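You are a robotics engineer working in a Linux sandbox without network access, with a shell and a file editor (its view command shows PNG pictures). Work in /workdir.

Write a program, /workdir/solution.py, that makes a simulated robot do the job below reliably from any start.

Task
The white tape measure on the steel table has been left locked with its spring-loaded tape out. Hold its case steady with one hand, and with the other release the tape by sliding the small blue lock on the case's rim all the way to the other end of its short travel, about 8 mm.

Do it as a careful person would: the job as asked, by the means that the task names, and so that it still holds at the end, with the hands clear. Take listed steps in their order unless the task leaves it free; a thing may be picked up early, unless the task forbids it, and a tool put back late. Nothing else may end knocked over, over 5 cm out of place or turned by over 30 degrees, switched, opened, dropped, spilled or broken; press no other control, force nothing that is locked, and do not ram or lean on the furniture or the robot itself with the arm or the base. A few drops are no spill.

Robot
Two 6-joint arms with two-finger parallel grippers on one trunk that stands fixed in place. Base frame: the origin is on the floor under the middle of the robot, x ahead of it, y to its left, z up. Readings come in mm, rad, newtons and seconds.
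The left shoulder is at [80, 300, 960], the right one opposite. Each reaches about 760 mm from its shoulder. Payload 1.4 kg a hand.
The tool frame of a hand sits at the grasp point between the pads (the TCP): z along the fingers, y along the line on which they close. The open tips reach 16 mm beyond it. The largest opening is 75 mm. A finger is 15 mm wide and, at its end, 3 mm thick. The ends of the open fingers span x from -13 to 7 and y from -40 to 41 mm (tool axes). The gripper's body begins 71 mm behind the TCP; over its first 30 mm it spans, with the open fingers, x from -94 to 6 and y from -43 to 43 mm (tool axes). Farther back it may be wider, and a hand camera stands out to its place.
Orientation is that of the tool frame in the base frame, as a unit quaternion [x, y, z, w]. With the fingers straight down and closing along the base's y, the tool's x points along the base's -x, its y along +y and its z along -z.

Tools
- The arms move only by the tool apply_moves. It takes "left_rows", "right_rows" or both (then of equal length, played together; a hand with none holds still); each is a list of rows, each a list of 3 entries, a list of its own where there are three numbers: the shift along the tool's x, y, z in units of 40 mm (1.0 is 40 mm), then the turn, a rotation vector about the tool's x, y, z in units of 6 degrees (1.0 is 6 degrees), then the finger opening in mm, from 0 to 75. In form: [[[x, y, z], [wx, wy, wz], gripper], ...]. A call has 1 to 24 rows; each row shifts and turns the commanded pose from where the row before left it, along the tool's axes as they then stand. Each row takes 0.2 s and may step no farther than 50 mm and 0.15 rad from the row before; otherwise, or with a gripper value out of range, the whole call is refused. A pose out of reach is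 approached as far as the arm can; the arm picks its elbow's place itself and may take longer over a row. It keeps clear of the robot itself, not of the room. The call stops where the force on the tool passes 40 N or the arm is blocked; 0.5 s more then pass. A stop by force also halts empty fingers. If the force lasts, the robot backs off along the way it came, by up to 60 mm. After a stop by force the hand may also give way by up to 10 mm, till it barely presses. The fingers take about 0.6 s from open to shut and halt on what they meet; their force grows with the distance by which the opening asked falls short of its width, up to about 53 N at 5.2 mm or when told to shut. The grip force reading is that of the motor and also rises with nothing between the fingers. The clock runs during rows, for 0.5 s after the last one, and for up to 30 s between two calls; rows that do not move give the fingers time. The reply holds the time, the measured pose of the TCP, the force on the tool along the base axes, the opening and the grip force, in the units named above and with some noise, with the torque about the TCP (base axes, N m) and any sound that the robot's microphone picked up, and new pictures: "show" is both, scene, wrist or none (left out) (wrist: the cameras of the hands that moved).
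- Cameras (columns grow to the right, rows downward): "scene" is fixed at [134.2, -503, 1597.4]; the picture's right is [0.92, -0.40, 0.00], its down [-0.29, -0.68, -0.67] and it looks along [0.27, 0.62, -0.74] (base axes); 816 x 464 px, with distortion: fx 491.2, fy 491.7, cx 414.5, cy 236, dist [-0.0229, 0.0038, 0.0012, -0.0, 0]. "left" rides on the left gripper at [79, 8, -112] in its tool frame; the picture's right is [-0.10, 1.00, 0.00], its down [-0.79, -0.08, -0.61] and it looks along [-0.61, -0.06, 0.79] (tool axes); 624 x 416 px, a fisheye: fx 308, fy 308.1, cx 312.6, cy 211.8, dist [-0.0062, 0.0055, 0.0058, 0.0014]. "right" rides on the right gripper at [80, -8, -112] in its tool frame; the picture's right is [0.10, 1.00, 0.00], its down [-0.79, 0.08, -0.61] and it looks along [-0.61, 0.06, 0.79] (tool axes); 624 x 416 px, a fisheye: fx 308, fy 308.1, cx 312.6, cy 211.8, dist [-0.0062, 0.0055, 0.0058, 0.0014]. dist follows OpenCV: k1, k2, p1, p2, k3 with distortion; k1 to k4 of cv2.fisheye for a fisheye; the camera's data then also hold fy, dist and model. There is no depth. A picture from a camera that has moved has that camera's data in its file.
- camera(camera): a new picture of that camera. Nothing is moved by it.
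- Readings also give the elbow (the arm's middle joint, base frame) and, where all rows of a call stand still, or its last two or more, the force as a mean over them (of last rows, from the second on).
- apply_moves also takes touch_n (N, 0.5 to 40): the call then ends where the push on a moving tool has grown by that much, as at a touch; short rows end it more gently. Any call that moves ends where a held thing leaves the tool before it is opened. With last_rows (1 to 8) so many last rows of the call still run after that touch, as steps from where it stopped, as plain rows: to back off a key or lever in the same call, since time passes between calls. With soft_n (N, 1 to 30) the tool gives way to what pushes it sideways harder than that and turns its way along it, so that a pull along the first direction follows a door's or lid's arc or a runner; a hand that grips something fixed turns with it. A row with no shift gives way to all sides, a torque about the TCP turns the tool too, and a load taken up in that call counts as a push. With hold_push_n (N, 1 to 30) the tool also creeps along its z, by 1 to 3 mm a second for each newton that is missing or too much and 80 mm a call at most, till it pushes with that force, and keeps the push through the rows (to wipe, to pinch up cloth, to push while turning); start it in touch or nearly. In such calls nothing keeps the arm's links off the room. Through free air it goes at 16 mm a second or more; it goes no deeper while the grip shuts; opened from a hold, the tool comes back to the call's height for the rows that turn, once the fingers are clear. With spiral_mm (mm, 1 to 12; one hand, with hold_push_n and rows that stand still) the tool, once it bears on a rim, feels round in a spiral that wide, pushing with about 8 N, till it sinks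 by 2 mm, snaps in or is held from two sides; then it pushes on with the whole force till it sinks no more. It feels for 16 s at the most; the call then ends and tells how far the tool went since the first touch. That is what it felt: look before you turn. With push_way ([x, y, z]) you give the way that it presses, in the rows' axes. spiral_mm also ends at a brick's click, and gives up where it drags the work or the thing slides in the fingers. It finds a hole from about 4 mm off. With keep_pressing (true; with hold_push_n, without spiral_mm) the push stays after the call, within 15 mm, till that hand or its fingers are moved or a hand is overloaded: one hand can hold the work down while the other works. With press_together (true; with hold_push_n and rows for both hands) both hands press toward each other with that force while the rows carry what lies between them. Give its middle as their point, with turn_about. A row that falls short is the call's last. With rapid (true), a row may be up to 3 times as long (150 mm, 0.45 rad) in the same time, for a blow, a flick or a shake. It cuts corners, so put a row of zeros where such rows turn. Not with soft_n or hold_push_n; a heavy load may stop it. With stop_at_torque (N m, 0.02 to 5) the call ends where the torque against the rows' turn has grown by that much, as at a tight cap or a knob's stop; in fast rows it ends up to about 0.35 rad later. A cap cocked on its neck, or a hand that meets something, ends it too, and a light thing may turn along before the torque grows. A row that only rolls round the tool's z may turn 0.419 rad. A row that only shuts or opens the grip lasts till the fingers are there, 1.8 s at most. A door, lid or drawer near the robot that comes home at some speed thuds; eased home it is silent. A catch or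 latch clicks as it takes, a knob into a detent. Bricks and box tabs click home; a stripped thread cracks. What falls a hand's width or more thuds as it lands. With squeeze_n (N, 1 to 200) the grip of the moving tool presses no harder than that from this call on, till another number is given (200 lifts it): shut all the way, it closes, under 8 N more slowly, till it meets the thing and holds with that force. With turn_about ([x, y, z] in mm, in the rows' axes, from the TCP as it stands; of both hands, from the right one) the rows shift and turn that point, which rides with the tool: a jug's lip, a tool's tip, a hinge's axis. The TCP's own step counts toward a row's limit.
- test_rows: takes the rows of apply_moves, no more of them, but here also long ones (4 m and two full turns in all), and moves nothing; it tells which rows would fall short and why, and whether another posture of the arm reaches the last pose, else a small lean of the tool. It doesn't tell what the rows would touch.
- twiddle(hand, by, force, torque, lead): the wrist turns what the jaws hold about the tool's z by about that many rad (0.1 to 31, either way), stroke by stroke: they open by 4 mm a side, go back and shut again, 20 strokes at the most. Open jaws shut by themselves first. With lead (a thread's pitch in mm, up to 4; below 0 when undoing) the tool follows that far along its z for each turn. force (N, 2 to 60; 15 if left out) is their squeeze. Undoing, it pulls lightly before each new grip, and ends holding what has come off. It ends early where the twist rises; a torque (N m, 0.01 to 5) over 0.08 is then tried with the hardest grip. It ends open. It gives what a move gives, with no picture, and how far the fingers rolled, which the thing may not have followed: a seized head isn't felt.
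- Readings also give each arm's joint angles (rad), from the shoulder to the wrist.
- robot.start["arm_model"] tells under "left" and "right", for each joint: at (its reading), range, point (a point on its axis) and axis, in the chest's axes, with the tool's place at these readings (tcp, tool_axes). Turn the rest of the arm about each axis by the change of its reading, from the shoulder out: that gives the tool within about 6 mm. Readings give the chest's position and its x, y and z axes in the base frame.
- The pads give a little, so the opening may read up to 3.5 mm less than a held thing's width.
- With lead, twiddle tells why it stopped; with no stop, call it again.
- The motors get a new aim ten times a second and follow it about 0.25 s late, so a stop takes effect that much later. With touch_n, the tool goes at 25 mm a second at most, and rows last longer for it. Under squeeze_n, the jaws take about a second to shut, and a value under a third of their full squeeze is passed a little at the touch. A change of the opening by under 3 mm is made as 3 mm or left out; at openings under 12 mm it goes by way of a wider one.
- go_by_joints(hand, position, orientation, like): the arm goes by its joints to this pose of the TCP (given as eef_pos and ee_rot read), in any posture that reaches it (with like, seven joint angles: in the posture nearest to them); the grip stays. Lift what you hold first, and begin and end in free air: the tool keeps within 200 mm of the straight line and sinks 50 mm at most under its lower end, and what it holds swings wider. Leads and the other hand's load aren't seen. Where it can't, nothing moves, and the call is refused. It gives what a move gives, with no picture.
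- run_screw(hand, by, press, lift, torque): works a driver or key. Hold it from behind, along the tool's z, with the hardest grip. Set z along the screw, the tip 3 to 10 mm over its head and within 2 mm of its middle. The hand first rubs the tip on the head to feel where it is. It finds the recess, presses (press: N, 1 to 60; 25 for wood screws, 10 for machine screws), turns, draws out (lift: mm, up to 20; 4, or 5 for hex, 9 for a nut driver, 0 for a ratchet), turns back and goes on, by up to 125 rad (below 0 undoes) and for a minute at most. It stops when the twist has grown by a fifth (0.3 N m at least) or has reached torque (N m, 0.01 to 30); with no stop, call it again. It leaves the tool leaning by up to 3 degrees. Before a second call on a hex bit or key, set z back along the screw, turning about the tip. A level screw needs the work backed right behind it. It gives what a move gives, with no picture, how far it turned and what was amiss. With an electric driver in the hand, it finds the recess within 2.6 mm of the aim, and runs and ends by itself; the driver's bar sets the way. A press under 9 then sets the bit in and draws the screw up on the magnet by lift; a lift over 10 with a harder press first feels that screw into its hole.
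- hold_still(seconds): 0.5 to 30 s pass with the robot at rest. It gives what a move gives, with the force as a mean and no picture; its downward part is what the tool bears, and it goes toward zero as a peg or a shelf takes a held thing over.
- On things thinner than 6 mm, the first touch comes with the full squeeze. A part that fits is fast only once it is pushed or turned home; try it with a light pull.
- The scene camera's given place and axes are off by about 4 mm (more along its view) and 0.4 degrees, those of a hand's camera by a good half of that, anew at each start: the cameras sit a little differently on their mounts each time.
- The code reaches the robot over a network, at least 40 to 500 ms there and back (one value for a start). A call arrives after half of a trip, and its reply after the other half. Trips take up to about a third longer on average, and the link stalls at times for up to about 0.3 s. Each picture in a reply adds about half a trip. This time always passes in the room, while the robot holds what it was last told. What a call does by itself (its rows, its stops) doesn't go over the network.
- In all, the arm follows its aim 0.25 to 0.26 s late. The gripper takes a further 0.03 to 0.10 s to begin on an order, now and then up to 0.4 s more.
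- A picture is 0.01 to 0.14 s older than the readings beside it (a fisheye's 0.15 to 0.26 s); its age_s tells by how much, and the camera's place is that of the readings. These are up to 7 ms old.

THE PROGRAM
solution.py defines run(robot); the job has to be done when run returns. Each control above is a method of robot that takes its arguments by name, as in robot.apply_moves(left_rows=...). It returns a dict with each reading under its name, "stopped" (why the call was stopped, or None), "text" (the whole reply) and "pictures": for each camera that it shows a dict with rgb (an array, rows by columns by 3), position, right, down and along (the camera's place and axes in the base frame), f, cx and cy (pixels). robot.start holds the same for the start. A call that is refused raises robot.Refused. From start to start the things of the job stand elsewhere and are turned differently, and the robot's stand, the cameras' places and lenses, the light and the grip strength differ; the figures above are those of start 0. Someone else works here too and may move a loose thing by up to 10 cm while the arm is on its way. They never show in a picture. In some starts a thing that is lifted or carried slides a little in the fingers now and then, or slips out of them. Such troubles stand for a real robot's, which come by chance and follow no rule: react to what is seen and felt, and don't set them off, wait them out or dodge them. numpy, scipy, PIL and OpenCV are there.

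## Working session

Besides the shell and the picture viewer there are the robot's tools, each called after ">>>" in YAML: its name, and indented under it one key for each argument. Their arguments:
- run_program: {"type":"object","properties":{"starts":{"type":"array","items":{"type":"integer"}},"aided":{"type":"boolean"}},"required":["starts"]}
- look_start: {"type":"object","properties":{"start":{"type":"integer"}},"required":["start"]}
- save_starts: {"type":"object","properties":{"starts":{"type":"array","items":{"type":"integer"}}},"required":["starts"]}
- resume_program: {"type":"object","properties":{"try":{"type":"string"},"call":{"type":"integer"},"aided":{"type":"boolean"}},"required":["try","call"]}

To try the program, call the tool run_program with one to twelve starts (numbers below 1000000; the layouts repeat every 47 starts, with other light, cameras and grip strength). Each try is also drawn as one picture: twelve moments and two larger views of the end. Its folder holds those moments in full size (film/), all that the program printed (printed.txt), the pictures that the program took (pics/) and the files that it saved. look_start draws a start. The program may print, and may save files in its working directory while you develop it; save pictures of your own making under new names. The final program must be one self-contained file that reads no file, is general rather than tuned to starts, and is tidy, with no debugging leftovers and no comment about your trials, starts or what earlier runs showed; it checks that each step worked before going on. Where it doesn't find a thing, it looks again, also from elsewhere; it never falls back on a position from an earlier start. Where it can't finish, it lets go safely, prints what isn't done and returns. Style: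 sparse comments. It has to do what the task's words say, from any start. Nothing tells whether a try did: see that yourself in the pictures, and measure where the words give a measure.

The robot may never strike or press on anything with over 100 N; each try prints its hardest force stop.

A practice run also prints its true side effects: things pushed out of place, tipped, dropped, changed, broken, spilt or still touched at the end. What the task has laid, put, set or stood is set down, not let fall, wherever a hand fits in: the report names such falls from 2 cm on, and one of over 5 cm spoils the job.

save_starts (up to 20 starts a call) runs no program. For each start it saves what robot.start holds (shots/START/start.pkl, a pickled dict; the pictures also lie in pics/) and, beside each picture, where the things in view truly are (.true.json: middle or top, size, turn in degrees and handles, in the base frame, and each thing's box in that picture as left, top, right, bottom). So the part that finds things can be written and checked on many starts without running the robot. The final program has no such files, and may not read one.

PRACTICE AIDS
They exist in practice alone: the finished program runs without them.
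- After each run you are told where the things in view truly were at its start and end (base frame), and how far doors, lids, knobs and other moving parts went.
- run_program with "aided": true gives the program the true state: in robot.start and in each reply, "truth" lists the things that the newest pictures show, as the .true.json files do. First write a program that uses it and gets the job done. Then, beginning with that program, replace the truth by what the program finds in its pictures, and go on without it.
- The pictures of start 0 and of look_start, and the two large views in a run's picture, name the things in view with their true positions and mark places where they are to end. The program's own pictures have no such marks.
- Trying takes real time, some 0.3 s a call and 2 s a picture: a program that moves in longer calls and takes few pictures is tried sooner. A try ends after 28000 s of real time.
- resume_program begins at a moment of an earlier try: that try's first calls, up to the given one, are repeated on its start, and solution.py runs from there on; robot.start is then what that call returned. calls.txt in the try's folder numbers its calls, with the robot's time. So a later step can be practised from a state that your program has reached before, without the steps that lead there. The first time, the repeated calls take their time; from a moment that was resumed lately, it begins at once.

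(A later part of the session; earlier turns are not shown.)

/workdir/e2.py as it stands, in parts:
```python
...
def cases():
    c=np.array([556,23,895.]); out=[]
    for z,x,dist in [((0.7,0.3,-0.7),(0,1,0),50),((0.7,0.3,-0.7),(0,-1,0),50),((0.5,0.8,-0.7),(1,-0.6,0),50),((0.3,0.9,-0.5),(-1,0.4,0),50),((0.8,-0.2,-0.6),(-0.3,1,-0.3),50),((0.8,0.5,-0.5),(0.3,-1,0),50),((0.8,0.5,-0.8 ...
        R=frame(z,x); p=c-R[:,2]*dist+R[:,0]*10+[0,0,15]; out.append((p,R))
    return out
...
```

View /workdir/view/a.png

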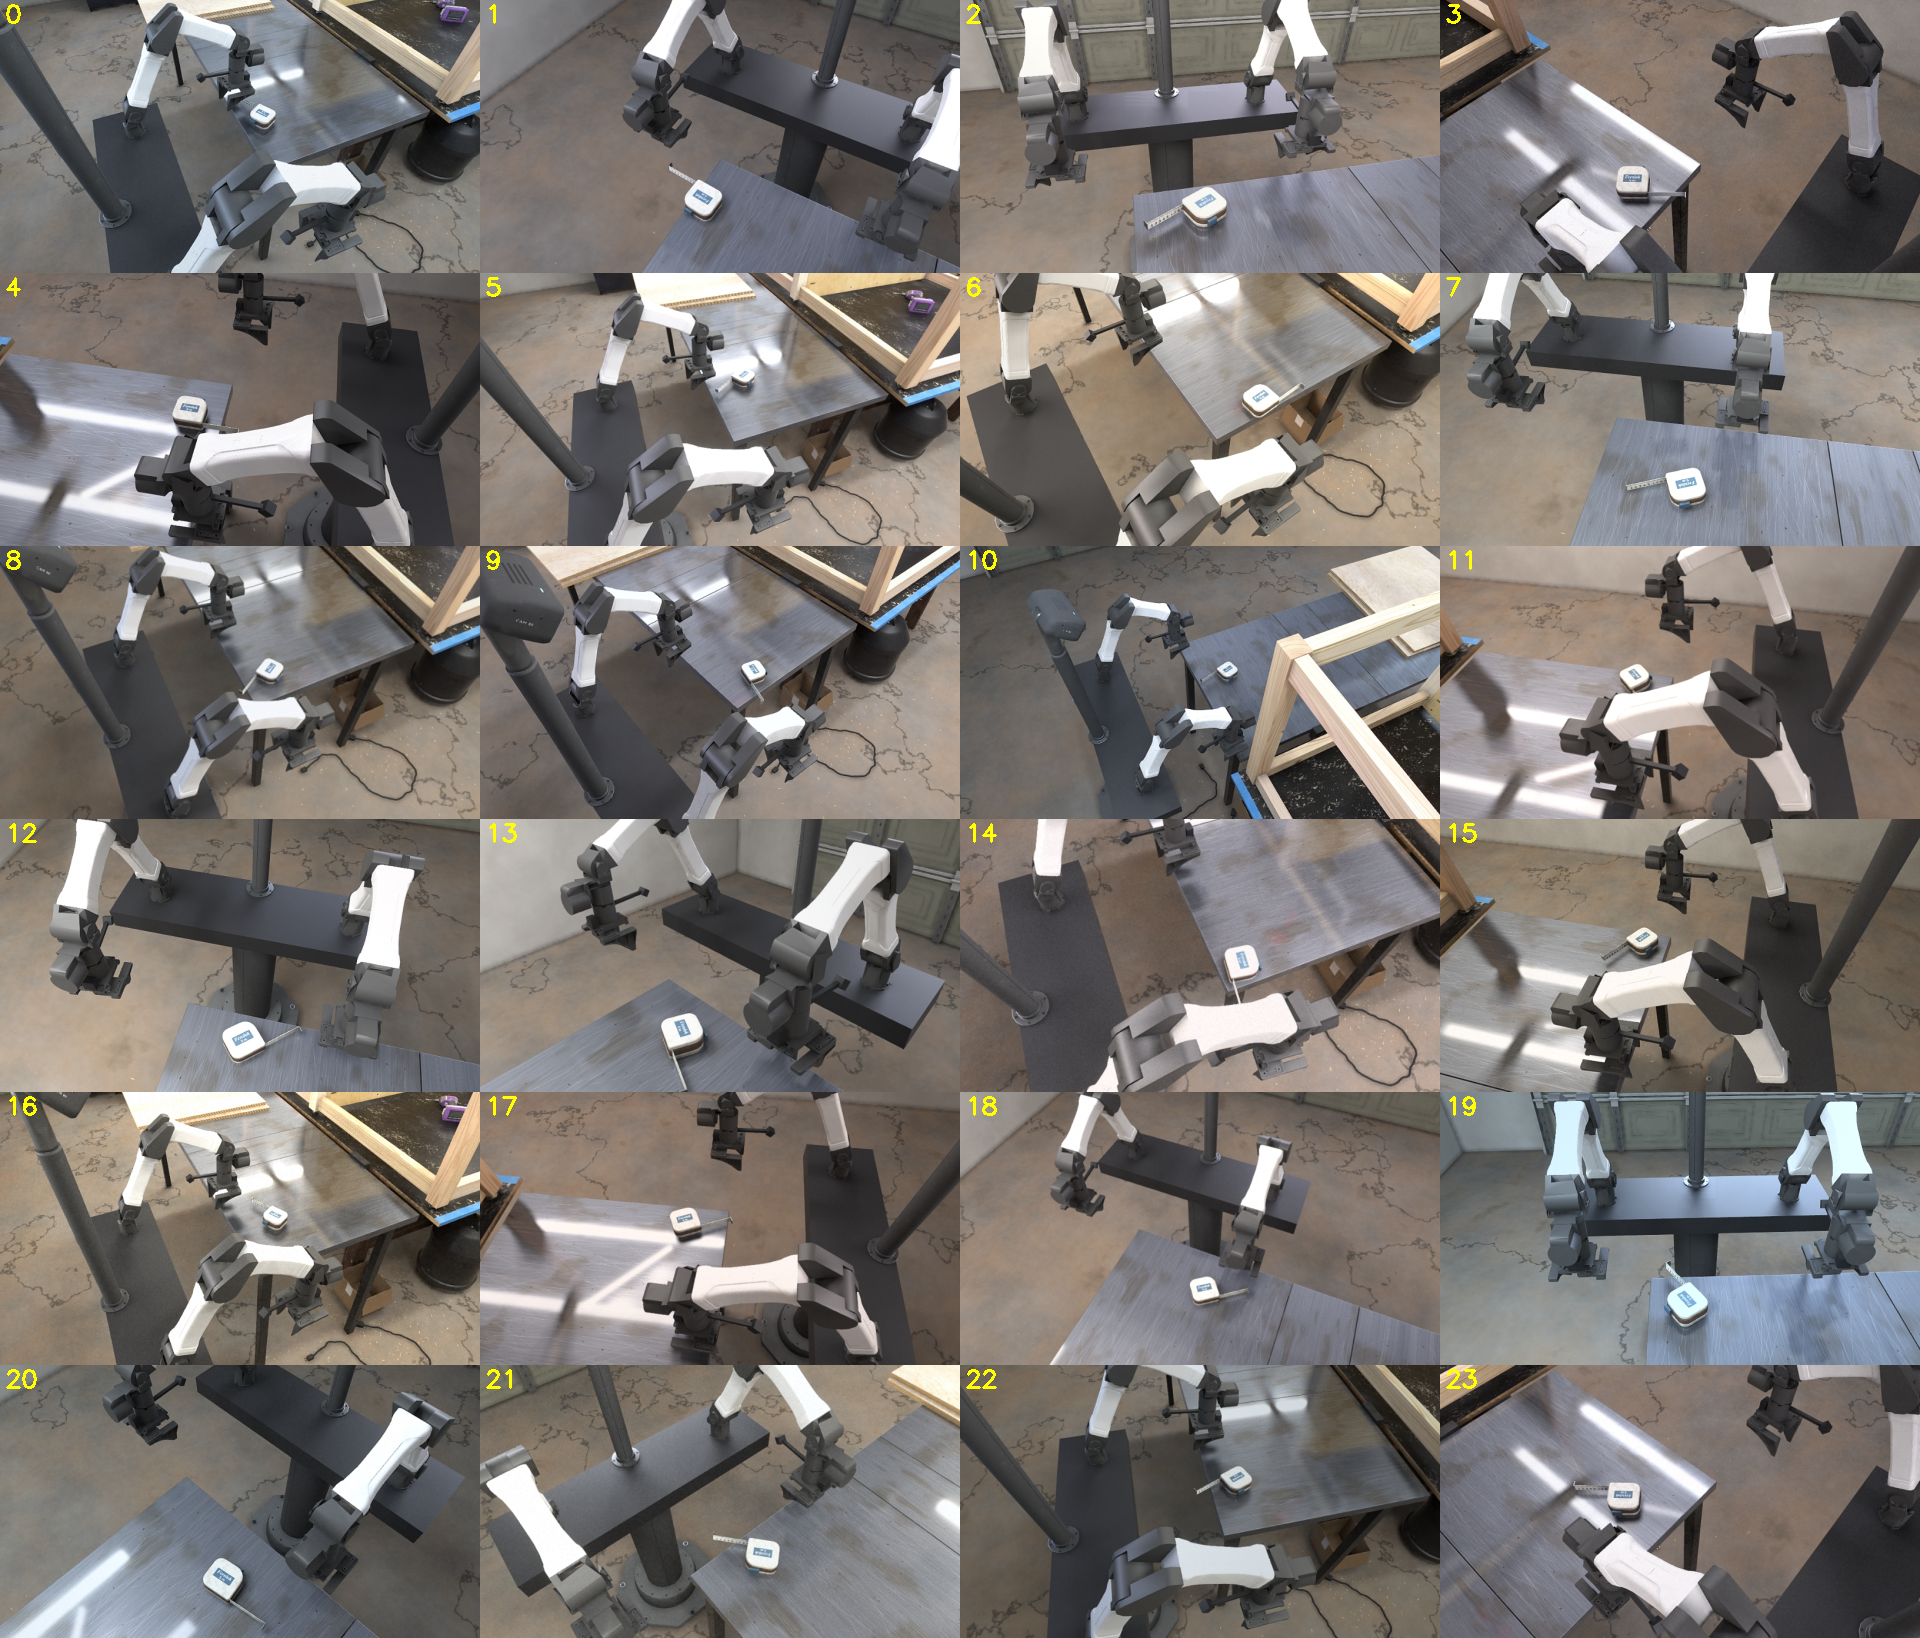

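```bash
cd /workdir && mkdir -p src && cat > src/a_geo.py <<'E'
"""Release a tape measure: one hand presses the case to the table, the other slides its lock.

Case axes: x along the tape, y toward the lock, z up, from the middle of the case.
"""
from types import SimpleNamespace

import cv2
import numpy as np
from scipy.spatial.transform import Rotation as Rot

UP = np.array([0, 0, 1.])
TABLE_Z = 865.


def unit(v):
    v = np.asarray(v, float)
    return v / np.linalg.norm(v, axis=-1, keepdims=True)


def rotz(angle):
    return Rot.from_euler('z', angle).as_matrix()


def yaw_of(R):
    return np.arctan2(R[1, 0], R[0, 0])


def angle_between(A, B):
    return np.arccos(np.clip(((A * B).sum((-1, -2)) - 1) / 2, -1, 1))


def grid(*axes):
    return np.stack(np.meshgrid(*axes, indexing='ij'), -1).reshape(-1, len(axes))


# Arms

SIDE = {'left': -1, 'right': 1}
JOINT_LOW = np.array([-2.583, -1.536, .035, -1.536, .035, -2.059])
JOINT_HIGH = np.array([3.019, 2.059, 3.054, 1.536, 3.107, 2.059])
STIFFNESS = np.array([80, 80, 80, 10, 10, 10.])  # N m / rad
FRICTION_LAG = np.array([.002, .011, .009, .007, .006, .003])  # rad
OFFSET, UPPER, FORE, WRIST, ELBOW_KINK = 20., 264., 252.24, 74., .2402
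TOOL = np.array([44, 0, 166.3])
TIP = np.array([0, 0, 16.])


def shoulder(hand):
    return np.array([60, -300. * SIDE[hand], 960])


def inverse(hand, p, R):
    """Joint angles, and the reach to spare, for one or many tool poses."""
    p, R, s = np.atleast_2d(p), R.reshape(-1, 3, 3), SIDE[hand]
    c = p - R @ TOOL - shoulder(hand)
    azimuth = np.arctan2(c[:, 1], c[:, 0])
    R = rotz(-azimuth[:, None]) @ R
    pitch = (np.arctan2(R[:, 0, 2], R[:, 2, 2]) + np.pi / 2) % (2 * np.pi) - np.pi / 2
    yaw = -np.arcsin(np.clip(R[:, 1, 2], -1, 1))
    roll = np.arctan2(R[:, 1, 0], R[:, 1, 1])
    out = np.hypot(c[:, 0], c[:, 1]) - WRIST * np.sin(pitch) - OFFSET
    high = c[:, 2] - WRIST * np.cos(pitch)
    span = np.hypot(out, high)
    bend = np.arccos(np.clip((span ** 2 - UPPER ** 2 - FORE ** 2) / (2 * UPPER * FORE), -1, 1))
    lean = np.arctan2(out, high) - np.arctan2(FORE * np.sin(bend), UPPER + FORE * np.cos(bend))
    elbow = bend + ELBOW_KINK
    q = np.c_[s * azimuth, lean, elbow, pitch - lean - elbow, np.pi / 2 + s * yaw, s * roll]
    return q, UPPER + FORE - span


def links(hand, q):
    """Elbow, wrist, the hand's root and the tool's axes."""
    s = SIDE[hand]
    out = np.c_[np.cos(s * q[:, 0]), np.sin(s * q[:, 0]), 0 * q[:, 0]]
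    pitch = q[:, 1:4].sum(1)

    def along(angle):
        return out * np.sin(angle)[:, None] + UP * np.cos(angle)[:, None]

    elbow = shoulder(hand) + OFFSET * out + UPPER * along(q[:, 1])
    wrist = elbow + FORE * along(q[:, 1] + q[:, 2] - ELBOW_KINK)
    R = Rot.from_euler('ZY', np.c_[s * q[:, 0], pitch]) * Rot.from_euler('XZ', s * (q[:, 4:] - [np.pi / 2, 0]))
    return elbow, wrist, wrist + WRIST * along(pitch), along(pitch - np.pi / 2), R.as_matrix()


def forward(hand, q):
    _, _, root, _, R = links(hand, np.atleast_2d(q))
    return root + R @ TOOL, R


def joint_room(q):
    return np.minimum(q - JOINT_LOW, JOINT_HIGH - q).min(-1)


def raised(hand, q, height):
    """The same posture swung up at the shoulder, which is always within reach."""
    q = np.array(np.atleast_2d(q))
    q[:, 1] -= height / (np.linalg.norm((forward(hand, q)[0] - shoulder(hand))[:, :2], axis=1) - OFFSET)
    return q


def body_balls(hand, q, opening):
    """Balls that cover the fingers (the first 16), the hand with its camera and the forearm."""
    fingers = ((0, 0, 10, 7), (-6, 0, -4, 13), (-7, 4, -24, 15), (-27, 4, -22, 14),
               (-7, 9, -46, 17), (-34, 9, -44, 17), (-60, 9, -50, 17), (-82, 9, -54, 16))
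    balls = [(x, s * (opening / 2 + y), z, r) for s in (-1, 1) for x, y, z, r in fingers]
    balls += [(x, y, -78, 27) for x in (-74, -44, -14) for y in (-23, 23)]
    balls += [(-44, 0, -112, 36), (-44, 0, -160, 38), (88, 0, -122, 26)] + [(x, 0, -124, 13) for x in (10, 35, 60)]
    balls = np.array(balls, float)
    elbow, wrist, root, ahead, R = links(hand, np.atleast_2d(q))
    arm = [root + 62 * ahead, (root + wrist) / 2] + [wrist + (elbow - wrist) * t for t in np.linspace(0, 1, 6)]
    on_hand = root[:, None] + np.einsum('nij,kj->nki', R, balls[:, :3] + TOOL)
    return np.concatenate([on_hand, np.stack(arm, 1)], 1), np.r_[balls[:, 3], [42] * len(arm)]


def gap(a, b):
    (A, ra), (B, rb) = a, b
    square = (A * A).sum(-1)[..., :, None] + (B * B).sum(-1)[..., None, :] - 2 * A @ B.swapaxes(-1, -2)
    return (np.sqrt(np.maximum(square, 0)) - ra[:, None] - rb).min((-1, -2))


# The tape measure

HALF = np.array([40.1, 38.05, 20.])
CORNERS = (((1, 1), 28.7), ((-1, 1), 19.2), ((-1, -1), 19.2), ((1, -1), 6.2))
FILLET = 4.
LABEL = np.array([23., 11.])
LOCK_AT, LOCK_HALF, TRAVEL = np.array([14., 42., 0.]), np.array([12., 3., 8.]), 8.
SIGNS = grid((-1, 1), (-1, 1), (-1, 1))
E
cat > src/c_plan.py <<'E'


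# Where the hands go

def finger_part(near, far):
    """Corners of the shut fingers between two distances from their tips."""
    return np.array([(x, s * (3 + .178 * d + .25 * max(d - 30, 0)), 16 - d)
                     for d in (near, far) for x in (6.3, -6 - .91 * d) for s in (-1, 1)])


FINGER_PARTS = (finger_part(0, 30), finger_part(30, 60))


def directions(azimuths, elevations):
    a, e = np.radians(grid(azimuths, elevations)).T
    return np.c_[np.cos(a) * np.cos(e), np.sin(a) * np.cos(e), np.sin(e)]


def case_extent(n):
    level = np.hypot(n[:, 0], n[:, 1])
    rim = np.max([n[:, :2] @ (sign * (HALF[:2] - r)) + (r - FILLET) * level for sign, r in CORNERS], 0)
    return rim + (HALF[2] - FILLET) * abs(n[:, 2]) + FILLET


def lock_extent(n):
    return n @ LOCK_AT + abs(n) @ (LOCK_HALF - 1) + 1


class Touch:
    """Where a convex finger part, turned by each of Rs, meets a convex body along one axis."""

    def __init__(self, part, Rs, extent, normals, axis):
        self.normals, self.axis = normals, axis
        self.apart = (extent(normals) - np.min([Rs @ v @ normals.T for v in part], 0)).astype(np.float32)

    def __call__(self, p):
        p = np.where(np.arange(3) == self.axis, 0, p)
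        at = (self.apart - (p @ self.normals.T).astype(np.float32)) / self.normals[:, self.axis].astype(np.float32)
        return at.min(1), self.normals[at.argmin(1)]


def wrist_turns(hand, case, step):
    """Tool orientations that the wrist can take at the case, in case axes."""
    toward = case.p - shoulder(hand)
    pitch, yaw, roll = np.radians(grid(np.arange(100, 191, step), np.arange(-72, 73, 1.5 * step),
                                       np.arange(-108, 109, 2 * step))).T
    turns = Rot.from_euler('YXZ', np.c_[pitch, yaw, roll]).as_matrix()
    return case.R.T @ rotz(np.arctan2(toward[1], toward[0])) @ turns


def rate_postures(hand, case, p, R, opening):
    """Cost of tool poses in case axes by reach, room over the table and the camera's view."""
    q, spare = inverse(hand, case.p + p @ case.R.T, case.R @ R)
    centres, radii = body_balls(hand, q, opening)
    local = (centres - case.p) @ case.R
    on_tape = np.stack(np.broadcast_arrays(np.clip(local[..., 0], -10, 140), -30, np.clip(local[..., 2], -12, 12)), -1)
    room = np.minimum(centres[..., 2] - case.p[2] + HALF[2], np.linalg.norm(local - on_tape, axis=-1)) - radii
    room = room[:, 16:].min(1)
    view = np.degrees(np.arcsin(unit(p + R @ [80, 0, -112] - HALF[2] * UP)[:, 2]))

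    def short(value, least, ample):
        return np.where(value < least, np.inf, (np.maximum(ample - value, 0) / (ample - least)) ** 2)

    return q, short(spare, 2, 40) + short(joint_room(q), .06, .35) + short(room, 10, 40) + short(view, 8, 45)


def best_of(count, cost, **fields):
    keep = np.argsort(cost)[:count]
    keep = keep[np.isfinite(cost[keep])]
    return dict(cost=cost[keep], **{name: np.asarray(value)[keep] for name, value in fields.items()})


def slide_poses(hand, case):
    """Poses of the shut fingers against the lock's end, each with the way it has to push."""
    Rs = wrist_turns(hand, case, 6)
    Rs = Rs[np.isfinite(rate_postures(hand, case, [29, 42, 0] - Rs @ TIP, Rs, 0)[1])]
    if not len(Rs):
        return None
    lock = Touch(FINGER_PARTS[0], Rs, lock_extent, directions(np.arange(-88, 89, 4), np.arange(-40, 89, 4)), 0)
    wall = [Touch(part, Rs, case_extent, directions(np.arange(30, 111, 4), np.arange(-8, 89, 4)), 1)
            for part in FINGER_PARTS]
    tip = np.array([Rs @ v for v in FINGER_PARTS[0][:4]])
    found = []
    for lowest in (-7, -3, 1):
        p = [26, 38.5, lowest] - tip.min(0)
        inmost = p[:, 1].copy()
        for _ in range(3):
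            p[:, 1] = np.max([inmost] + [w(p - [TRAVEL, 0, 0])[0] + .3 for w in wall], 0)
            p[:, 0] = np.maximum(lock(p)[0], -30)
        normals = np.array([lock(p + [0, y, z])[1] for y, z in ((0, 0), (0, -2), (0, 2.5), (2, 0), (2, 2), (3.5, 0))])
        way = unit(normals[:5].mean(0))
        lean = np.arccos(np.clip((normals * way).sum(-1), -1, 1))
        q, cost = rate_postures(hand, case, p, Rs, 0)
        cost += 5 * lean[:5].max(0) ** 2 + lean[5] ** 2 + 2 * (1 / way[:, 0] - 1) + 3 * np.maximum(way[:, 1], 0)
        cost += 3 * np.maximum(-way[:, 2], 0) + np.where(normals[:5, :, 0].min(0) > .25, 0, np.inf)
        found.append((cost, p, q, way, lean.max(0)))
    cost, p, q, way, lean = (np.array(x) for x in zip(*found))
    pick = cost.argmin(0), np.arange(len(Rs))
    return best_of(250, cost[pick], p=p[pick], R=Rs, q=q[pick], way=way[pick], lean=lean[pick], opening=np.zeros(len(Rs)), point=p[pick] + Rs @ TIP)


def hold_poses(hand, case):
    """Poses with both finger tips, or else the shut fingers, on the case's top."""
    heading, tilt = np.radians(grid(np.arange(0, 360, 10), np.arange(-30, 43, 6))).T
    level = Rot.from_euler('ZY', np.c_[heading, np.pi - tilt]).as_matrix()
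    found = []
    for Rs, opening, extra in ((level, 40., 0), (wrist_turns(hand, case, 9), 0., 1.5)):
        corners = np.array([Rs @ v for v in FINGER_PARTS[0][:4] * [1, opening == 0, 1]])
        foot = corners[corners[..., 2].argmin(0), np.arange(len(Rs))]
        rise = np.min([(Rs @ v - foot)[:, 2] for v in FINGER_PARTS[0][4:]], 0)
        for x, y in ((0, 0), (0, 8), (-8, 0), (8, -4), (-4, -8)) + ((-16, 0), (16, -4), (0, -16), (0, 16)) * (opening == 0):
            point = np.tile([x, y, HALF[2]], (len(Rs), 1))
            q, cost = rate_postures(hand, case, point - foot, Rs, opening)
            cost += extra + (np.hypot(x, y - 4) / 20) ** 2 + np.where(rise > 2, (1 + Rs[:, 2, 2]) ** 2, np.inf)
            found.append(best_of(90 if opening else 40, cost, p=point - foot, R=Rs, q=q, point=point,
                                 opening=np.full(len(Rs), opening)))
    return {name: np.concatenate([f[name] for f in found]) for name in found[0]}


def plan(cases, bias=lambda role, hand, poses: 0):
    """The best pair of holding and sliding poses; cases holds the case's pose as each arm has it."""
    best = None
    for slider, holder in (('left', 'right'), ('right', 'left')):
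        slides, holds = slide_poses(slider, cases[slider]), hold_poses(holder, cases[holder])
        if slides is None or not len(slides['cost']) or not len(holds['cost']):
            continue
        centres, radii = body_balls(holder, holds['q'], 0)
        centres[holds['opening'] > 0] = body_balls(holder, holds['q'], 40)[0][holds['opening'] > 0]
        held = ((centres - cases[holder].p) @ cases[holder].R).astype(np.float32), radii
        costs = (slides['cost'] + bias('slide', slider, slides))[:, None] + holds['cost'] + bias('hold', holder, holds)
        for i in np.argsort(costs.min(1)):
            if best and costs[i].min() > best[0]:
                break
            way_in = np.vstack([raised(slider, slides['q'][i], h) for h in (0, 30, 70)])
            centres, radii = body_balls(slider, way_in, 0)
            centres = (centres - cases[slider].p) @ cases[slider].R
            centres = np.concatenate([centres, centres[:1] - [TRAVEL, 0, 0]]).astype(np.float32)
            room = np.min([gap((c, radii), held) for c in centres], 0)
            cost = costs[i] + np.where(room < 4, np.inf, 2 * (np.maximum(35 - room, 0) / 30) ** 2)
            j = cost.argmin()
            if np.isfinite(cost[j]) and (not best or cost[j] < best[0]):
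                best = (cost[j], SimpleNamespace(hand=holder, room=room[j], **{k: v[j] for k, v in holds.items()}),
                        SimpleNamespace(hand=slider, **{k: v[i] for k, v in slides.items()}))
    return best and best[1:]
E
cat > t8.py <<'E'
import pickle,time,sys
for f in ('a_geo','c_plan'): exec(open(f'src/{f}.py').read())
np.set_printoptions(precision=2,suppress=True,linewidth=200)
lay=pickle.load(open('lay.pkl','rb'))
q=np.array([[.3,.5,1.4,.6,1.2,.7]])
for h in SIDE: print(inverse(h,*forward(h,q))[0])
for s in [int(a) for a in sys.argv[1:]] or range(47):
    c,y=lay[s]; case=SimpleNamespace(p=c,R=rotz(np.radians(y))); t0=time.time()
    r=plan(dict(left=case,right=case))
    if not r: print(s,'NONE'); continue
    H,S=r
    sp=lambda a: inverse(a.hand,*forward(a.hand,a.q))[1][0]
    print(s,'n%3d'%((y+90)%360),S.hand[0],'c %.1f'%S.cost,'way',S.way,'lean %.0f'%np.degrees(S.lean),'tip',S.point.round(),'z',S.R[:,2],'sp %.0f'%sp(S),'| H c %.1f'%H.cost,H.opening,H.point[:2],'tilt %.0f'%np.degrees(np.arccos(-H.R[2,2])),'sp %.0f'%sp(H),'room %.0f'%H.room,'%.1fs'%(time.time()-t0),flush=True)
E
python3 t8.py
```

```text
[[0.3 0.5 1.4 0.6 1.2 0.7]]
[[0.3 0.5 1.4 0.6 1.2 0.7]]
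0 n210 r c 0.2 way [1.   0.   0.07] lean 0 tip [33. 41.  3.] z [ 0.03 -0.63 -0.78] sp 38 | H c 0.3 40.0 [0. 0.] tilt 30 sp 48 room 16 2.3s
1 n356 r c 0.1 way [1. 0. 0.] lean 0 tip [31. 45. -1.] z [-0.64  0.3  -0.7 ] sp 37 | H c 1.6 0.0 [0. 0.] tilt 45 sp 39 room 42 0.4s
2 n 27 l c 1.0 way [1. 0. 0.] lean 12 tip [57. 46. -3.] z [ 0.87  0.03 -0.5 ] sp 42 | H c 1.6 0.0 [0. 0.] tilt 39 sp 33 room 25 0.4s
3 n308 r c 0.0 way [1. 0. 0.] lean 0 tip [29. 45.  0.] z [-0.52 -0.17 -0.84] sp 88 | H c 0.1 40.0 [0. 0.] tilt 30 sp 53 room 36 2.7s
4 n269 r c 1.1 way [0.96 0.28 0.  ] lean 0 tip [28. 45.  3.] z [-0.51 -0.18 -0.84] sp 113 | H c 0.8 40.0 [0. 0.] tilt 30 sp 14 room 31 3.6s
5 n301 r c 1.6 way [ 1.   -0.04  0.  ] lean 2 tip [28. 45.  0.] z [-0.84  0.12 -0.53] sp 7 | H c 1.1 40.0 [-4. -8.] tilt 42 sp 33 room 28 0.6s
6 n 96 l c 2.3 way [0.9  0.33 0.28] lean 6 tip [34. 42.  5.] z [ 0.43 -0.73 -0.53] sp 18 | H c 0.9 40.0 [-8.  0.] tilt 42 sp 28 room 24 0.5s
7 n 23 l c 2.7 way [ 0.48 -0.14  0.87] lean 0 tip [47. 48.  1.] z [ 0.76  0.31 -0.57] sp 26 | H c 3.3 0.0 [-4. -8.] tilt 62 sp 16 room 23 0.3s
8 n302 r c 0.0 way [1. 0. 0.] lean 0 tip [30. 45. -5.] z [-0.53 -0.02 -0.85] sp 130 | H c 0.6 40.0 [0. 0.] tilt 30 sp 15 room 38 3.1s
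9 n345 r c 0.5 way [1. 0. 0.] lean 8 tip [30. 45.  0.] z [-0.74  0.28 -0.61] sp 28 | H c 0.9 40.0 [-8.  0.] tilt 42 sp 31 room 27 0.3s
10 n285 r c 0.3 way [1. 0. 0.] lean 0 tip [28. 45. -0.] z [-0.7  -0.07 -0.71] sp 95 | H c 1.1 40.0 [-4. -8.] tilt 42 sp 31 room 22 1.9s
11 n227 l c 0.0 way [ 1.   -0.04  0.  ] lean 2 tip [29. 45. -0.] z [-0.61 -0.07 -0.79] sp 138 | H c 0.9 40.0 [-8.  0.] tilt 30 sp 15 room 18 3.7s
12 n221 r c 0.0 way [1. 0. 0.] lean 4 tip [33. 42. -1.] z [-0.16 -0.43 -0.89] sp 71 | H c 0.4 40.0 [-4. -8.] tilt 30 sp 39 room 27 3.4s
13 n155 l c 0.1 way [1.   0.   0.03] lean 2 tip [32. 42.  3.] z [-0.13 -0.61 -0.78] sp 169 | H c 1.1 40.0 [-8.  0.] tilt 42 sp 22 room 22 1.3s
14 n351 r c 0.1 way [1. 0. 0.] lean 0 tip [28. 45. -0.] z [-0.68 -0.06 -0.73] sp 43 | H c 0.4 40.0 [0. 0.] tilt 36 sp 40 room 27 1.1s
15 n149 l c 0.0 way [1. 0. 0.] lean 4 tip [32. 42. -0.] z [-0.25 -0.49 -0.84] sp 109 | H c 0.1 40.0 [0. 0.] tilt 30 sp 50 room 38 0.8s
16 n209 r c 0.1 way [1. 0. 0.] lean 4 tip [32. 41.  3.] z [-0.06 -0.63 -0.78] sp 36 | H c 1.0 40.0 [ 8. -4.] tilt 30 sp 26 room 8 2.6s
17 n295 r c 0.1 way [1. 0. 0.] lean 0 tip [29. 45.  0.] z [-0.59 -0.21 -0.78] sp 139 | H c 0.8 40.0 [-8.  0.] tilt 42 sp 37 room 29 2.4s
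18 n217 r c 1.1 way [0.99 0.14 0.07] lean 0 tip [33. 41.  4.] z [ 0.13 -0.82 -0.56] sp 38 | H c 0.3 40.0 [-8.  0.] tilt 24 sp 31 room 12 2.1s
19 n304 r c 0.2 way [1. 0. 0.] lean 4 tip [28. 45.  1.] z [-0.61 -0.25 -0.75] sp 134 | H c 0.6 40.0 [0. 0.] tilt 42 sp 42 room 30 2.1s
20 n189 l c 0.0 way [1. 0. 0.] lean 0 tip [32. 42. -0.] z [-0.38 -0.09 -0.92] sp 47 | H c 2.1 0.0 [0. 0.] tilt 62 sp 37 room 31 0.6s
21 n309 r c 0.0 way [1. 0. 0.] lean 0 tip [30. 45. -5.] z [-0.53 -0.02 -0.85] sp 108 | H c 0.1 40.0 [0. 0.] tilt 30 sp 39 room 36 2.9s
22 n291 r c 0.1 way [1. 0. 0.] lean 0 tip [28. 45. -1.] z [-0.62 -0.06 -0.78] sp 144 | H c 0.1 40.0 [0. 0.] tilt 30 sp 43 room 40 2.7s
23 n130 l c 0.3 way [1. 0. 0.] lean 0 tip [32. 42. -1.] z [-0.14 -0.64 -0.76] sp 26 | H c 1.8 0.0 [0. 0.] tilt 53 sp 37 room 35 0.4s
24 n285 r c 0.8 way [1.   0.07 0.  ] lean 0 tip [28. 45. -1.] z [-0.73 -0.04 -0.68] sp 39 | H c 0.4 40.0 [0. 0.] tilt 30 sp 24 room 29 2.0s
25 n128 l c 0.0 way [1. 0. 0.] lean 0 tip [32. 41.  4.] z [-0.16 -0.58 -0.8 ] sp 69 | H c 1.6 0.0 [0. 0.] tilt 44 sp 45 room 35 0.6s
26 n156 l c 0.3 way [1.   0.07 0.  ] lean 4 tip [32. 42.  0.] z [-0.32 -0.49 -0.81] sp 46 | H c 1.9 0.0 [0. 0.] tilt 55 sp 38 room 40 0.5s
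27 n 41 l c 0.6 way [0.88 0.   0.47] lean 0 tip [35. 44.  4.] z [ 0.45  0.02 -0.89] sp 22 | H c 3.0 0.0 [-4. -8.] tilt 62 sp 17 room 33 0.4s
28 n 36 l c 1.1 way [ 0.67 -0.04  0.74] lean 14 tip [37. 45.  3.] z [ 0.59 -0.06 -0.81] sp 34 | H c 1.6 0.0 [0. 0.] tilt 39 sp 50 room 30 0.9s
29 n352 r c 0.3 way [1. 0. 0.] lean 24 tip [31. 45. -1.] z [-0.61  0.35 -0.71] sp 42 | H c 0.2 40.0 [0. 0.] tilt 30 sp 35 room 28 0.4s
30 n327 r c 1.3 way [ 0.99 -0.17  0.  ] lean 10 tip [30. 45. -0.] z [-0.77  0.31 -0.55] sp 13 | H c 0.2 40.0 [0. 0.] tilt 30 sp 26 room 41 0.6s
31 n263 r c 1.2 way [0.95 0.3  0.  ] lean 2 tip [29. 45.  3.] z [-0.51 -0.2  -0.84] sp 170 | H c 1.2 40.0 [ 8. -4.] tilt 30 sp 15 room 31 4.9s
32 n222 r c 0.1 way [1. 0. 0.] lean 0 tip [32. 41.  3.] z [-0.08 -0.62 -0.78] sp 46 | H c 0.3 40.0 [-8.  0.] tilt 30 sp 55 room 22 1.8s
33 n219 l c 1.1 way [1.   0.07 0.  ] lean 0 tip [28. 45.  1.] z [-0.7  -0.32 -0.64] sp 102 | H c 2.0 0.0 [0. 8.] tilt 55 sp 39 room 19 1.9s
34 n114 l c 1.0 way [0.99 0.07 0.14] lean 0 tip [33. 40.  4.] z [ 0.1  -0.81 -0.57] sp 25 | H c 1.7 0.0 [0. 0.] tilt 44 sp 34 room 32 0.3s
35 n 39 l c 2.0 way [1. 0. 0.] lean 0 tip [57. 45. -3.] z [ 0.89 -0.   -0.45] sp 10 | H c 1.7 0.0 [0. 0.] tilt 47 sp 40 room 23 0.3s
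36 n121 l c 0.6 way [1.   0.   0.07] lean 0 tip [33. 41.  4.] z [ 0.02 -0.77 -0.64] sp 24 | H c 1.8 0.0 [0. 0.] tilt 53 sp 39 room 38 0.3s
37 n154 l c 0.0 way [1. 0. 0.] lean 4 tip [32. 42. -0.] z [-0.25 -0.49 -0.84] sp 105 | H c 0.3 40.0 [0. 8.] tilt 30 sp 32 room 31 0.6s
38 n179 l c 0.7 way [1. 0. 0.] lean 0 tip [33. 42. -1.] z [-0.06 -0.66 -0.75] sp 222 | H c 0.4 40.0 [-8.  0.] tilt 30 sp 42 room 32 2.9s
39 n126 l c 0.0 way [1. 0. 0.] lean 0 tip [32. 42.  3.] z [-0.09 -0.37 -0.92] sp 42 | H c 1.8 0.0 [0. 0.] tilt 55 sp 34 room 39 0.5s
40 n 41 l c 0.8 way [0.76 0.05 0.64] lean 0 tip [35. 45.  3.] z [ 0.51 -0.12 -0.85] sp 45 | H c 1.6 0.0 [0. 0.] tilt 39 sp 40 room 29 1.2s
41 n337 r c 0.8 way [ 0.99 -0.13  0.  ] lean 7 tip [30. 45. -0.] z [-0.77  0.33 -0.55] sp 28 | H c 1.1 40.0 [-4. -8.] tilt 42 sp 30 room 27 0.3s
42 n226 r c 0.2 way [1.   0.03 0.  ] lean 2 tip [33. 41.  3.] z [-0.02 -0.62 -0.79] sp 40 | H c 0.5 40.0 [-4. -8.] tilt 30 sp 31 room 24 2.0s
43 n109 l c 1.1 way [0.98 0.   0.21] lean 6 tip [33. 40.  5.] z [ 0.1  -0.86 -0.5 ] sp 27 | H c 0.7 40.0 [0. 0.] tilt 42 sp 34 room 27 0.4s
44 n 33 l c 0.6 way [1. 0. 0.] lean 0 tip [56. 46. -4.] z [ 0.85  0.02 -0.53] sp 63 | H c 1.0 40.0 [-4. -8.] tilt 30 sp 26 room 17 0.5s
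45 n 77 l c 1.6 way [0.71 0.18 0.69] lean 5 tip [33. 45.  4.] z [ 0.55 -0.29 -0.78] sp 25 | H c 1.8 0.0 [0. 0.] tilt 55 sp 60 room 35 0.4s
46 n187 l c 1.7 way [0.99 0.15 0.03] lean 7 tip [28. 45.  1.] z [-0.71 -0.35 -0.61] sp 23 | H c 1.7 0.0 [0. 8.] tilt 47 sp 37 room 39 1.3s
```

```bash
cd /workdir && python3 - <<'E'
s=open('src/c_plan.py').read()
s=s.replace("""    Rs = Rs[np.isfinite(rate_postures(hand, case, [29, 42, 0] - Rs @ TIP, Rs, 0)[1])]
""","""    Rs = Rs[tip_lead(Rs) > 2]
    Rs = Rs[np.isfinite(rate_postures(hand, case, [29, 42, 0] - Rs @ TIP, Rs, 0)[1])]
""")
s=s.replace("""def directions(""",'''def tip_lead(Rs):
    """How much lower the tips are than the fingers behind them."""
    heights = Rs[:, 2] @ FINGER_PARTS[0].T
    return heights[:, 4:].min(1) - heights[:, :4].min(1)


def directions(''')
s=s.replace("""        rise = np.min([(Rs @ v - foot)[:, 2] for v in FINGER_PARTS[0][4:]], 0)
""","").replace("np.where(rise > 2,","np.where(tip_lead(Rs) > 2,")
open('src/c_plan.py','w').write(s)
E
python3 t8.py 2 6 7 27 28 35 40 44 45 4 31
```

```text
[[0.3 0.5 1.4 0.6 1.2 0.7]]
[[0.3 0.5 1.4 0.6 1.2 0.7]]
2 n 27 l c 1.0 way [1. 0. 0.] lean 12 tip [57. 46. -3.] z [ 0.87  0.03 -0.5 ] sp 42 | H c 1.6 0.0 [0. 0.] tilt 39 sp 33 room 25 0.5s
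6 n 96 l c 2.3 way [0.9  0.33 0.28] lean 6 tip [34. 42.  5.] z [ 0.43 -0.73 -0.53] sp 18 | H c 0.9 40.0 [-8.  0.] tilt 42 sp 28 room 24 0.4s
7 n 23 l c 2.7 way [ 0.48 -0.14  0.87] lean 0 tip [47. 48.  1.] z [ 0.76  0.31 -0.57] sp 26 | H c 3.3 0.0 [-4. -8.] tilt 62 sp 16 room 23 0.3s
27 n 41 l c 0.6 way [0.88 0.   0.47] lean 0 tip [35. 44.  4.] z [ 0.45  0.02 -0.89] sp 22 | H c 3.0 0.0 [-4. -8.] tilt 62 sp 17 room 33 0.4s
28 n 36 l c 1.1 way [ 0.67 -0.04  0.74] lean 14 tip [37. 45.  3.] z [ 0.59 -0.06 -0.81] sp 34 | H c 1.6 0.0 [0. 0.] tilt 39 sp 50 room 30 1.0s
35 n 39 l c 2.0 way [1. 0. 0.] lean 0 tip [57. 45. -3.] z [ 0.89 -0.   -0.45] sp 10 | H c 1.7 0.0 [0. 0.] tilt 47 sp 40 room 23 0.3s
40 n 41 l c 0.8 way [0.76 0.05 0.64] lean 0 tip [35. 45.  3.] z [ 0.51 -0.12 -0.85] sp 45 | H c 1.6 0.0 [0. 0.] tilt 39 sp 40 room 29 1.4s
44 n 33 l c 0.6 way [1. 0. 0.] lean 0 tip [56. 46. -4.] z [ 0.85  0.02 -0.53] sp 63 | H c 1.0 40.0 [-4. -8.] tilt 30 sp 26 room 17 0.5s
45 n 77 l c 1.6 way [0.71 0.18 0.69] lean 5 tip [33. 45.  4.] z [ 0.55 -0.29 -0.78] sp 25 | H c 1.8 0.0 [0. 0.] tilt 55 sp 60 room 35 0.4s
4 n269 r c 1.1 way [0.96 0.28 0.  ] lean 0 tip [28. 45.  3.] z [-0.51 -0.18 -0.84] sp 113 | H c 0.8 40.0 [0. 0.] tilt 30 sp 14 room 31 3.0s
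31 n263 r c 1.2 way [0.95 0.3  0.  ] lean 2 tip [29. 45.  3.] z [-0.51 -0.2  -0.84] sp 170 | H c 1.2 40.0 [ 8. -4.] tilt 30 sp 15 room 31 4.8s
```

```bash
cd /workdir && python3 - <<'E'
s=open('src/c_plan.py').read()
s=s.replace("Rs = Rs[tip_lead(Rs) > 2]\n","Rs = Rs[tip_lead(Rs) > 6]\n")
s=s.replace("lock = Touch(FINGER_PARTS[0], Rs,","lock = Touch(finger_part(0, 100, 0), Rs,")
s=s.replace("def finger_part(near, far):","def finger_part(near, far, flare=.25):").replace(".25 * max(d - 30, 0)","flare * max(d - 30, 0)")
open('src/c_plan.py','w').write(s)
E
python3 t8.py 2 6 7 27 28 35 40 44 45 4 31
```

```text
[[0.3 0.5 1.4 0.6 1.2 0.7]]
[[0.3 0.5 1.4 0.6 1.2 0.7]]
2 n 27 l c 1.8 way [ 0.55 -0.08  0.83] lean 16 tip [38. 47.  4.] z [ 0.72  0.11 -0.68] sp 29 | H c 1.8 0.0 [0. 0.] tilt 47 sp 61 room 26 0.5s
6 n 96 l c 2.6 way [0.88 0.47 0.1 ] lean 7 tip [34. 43.  4.] z [ 0.43 -0.73 -0.53] sp 22 | H c 0.9 40.0 [-8.  0.] tilt 42 sp 31 room 26 0.4s
7 n 23 l c 2.7 way [ 0.48 -0.14  0.87] lean 0 tip [47. 48.  1.] z [ 0.76  0.31 -0.57] sp 26 | H c 3.3 0.0 [-4. -8.] tilt 62 sp 16 room 22 0.3s
27 n 41 l c 0.6 way [0.88 0.   0.47] lean 0 tip [35. 44.  4.] z [ 0.45  0.02 -0.89] sp 22 | H c 3.0 0.0 [-4. -8.] tilt 62 sp 17 room 33 0.4s
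28 n 36 l c 1.1 way [ 0.67 -0.04  0.74] lean 14 tip [37. 45.  3.] z [ 0.59 -0.06 -0.81] sp 34 | H c 1.6 0.0 [0. 0.] tilt 39 sp 50 room 30 0.9s
35 n 39 l c 3.1 way [ 0.5  -0.07  0.87] lean 14 tip [39. 47.  4.] z [ 0.76  0.11 -0.63] sp 2 | H c 2.0 0.0 [-8.  0.] tilt 47 sp 35 room 23 0.3s
40 n 41 l c 0.7 way [0.85 0.   0.53] lean 0 tip [35. 42.  4.] z [ 0.51 -0.12 -0.85] sp 42 | H c 1.7 0.0 [0. 0.] tilt 44 sp 107 room 24 1.4s
44 n 33 l c 1.4 way [ 0.66 -0.09  0.74] lean 16 tip [36. 46.  4.] z [ 0.62  0.09 -0.78] sp 20 | H c 1.9 0.0 [ 8. -4.] tilt 39 sp 55 room 27 0.7s
45 n 77 l c 1.6 way [0.71 0.18 0.69] lean 5 tip [33. 45.  4.] z [ 0.55 -0.29 -0.78] sp 25 | H c 1.8 0.0 [0. 0.] tilt 55 sp 60 room 35 0.4s
4 n269 r c 1.1 way [0.96 0.28 0.  ] lean 0 tip [28. 45.  3.] z [-0.51 -0.18 -0.84] sp 113 | H c 0.8 40.0 [0. 0.] tilt 30 sp 14 room 31 3.3s
31 n263 r c 1.2 way [0.95 0.3  0.  ] lean 2 tip [29. 45.  3.] z [-0.51 -0.2  -0.84] sp 170 | H c 1.2 40.0 [ 8. -4.] tilt 30 sp 15 room 31 4.7s
```

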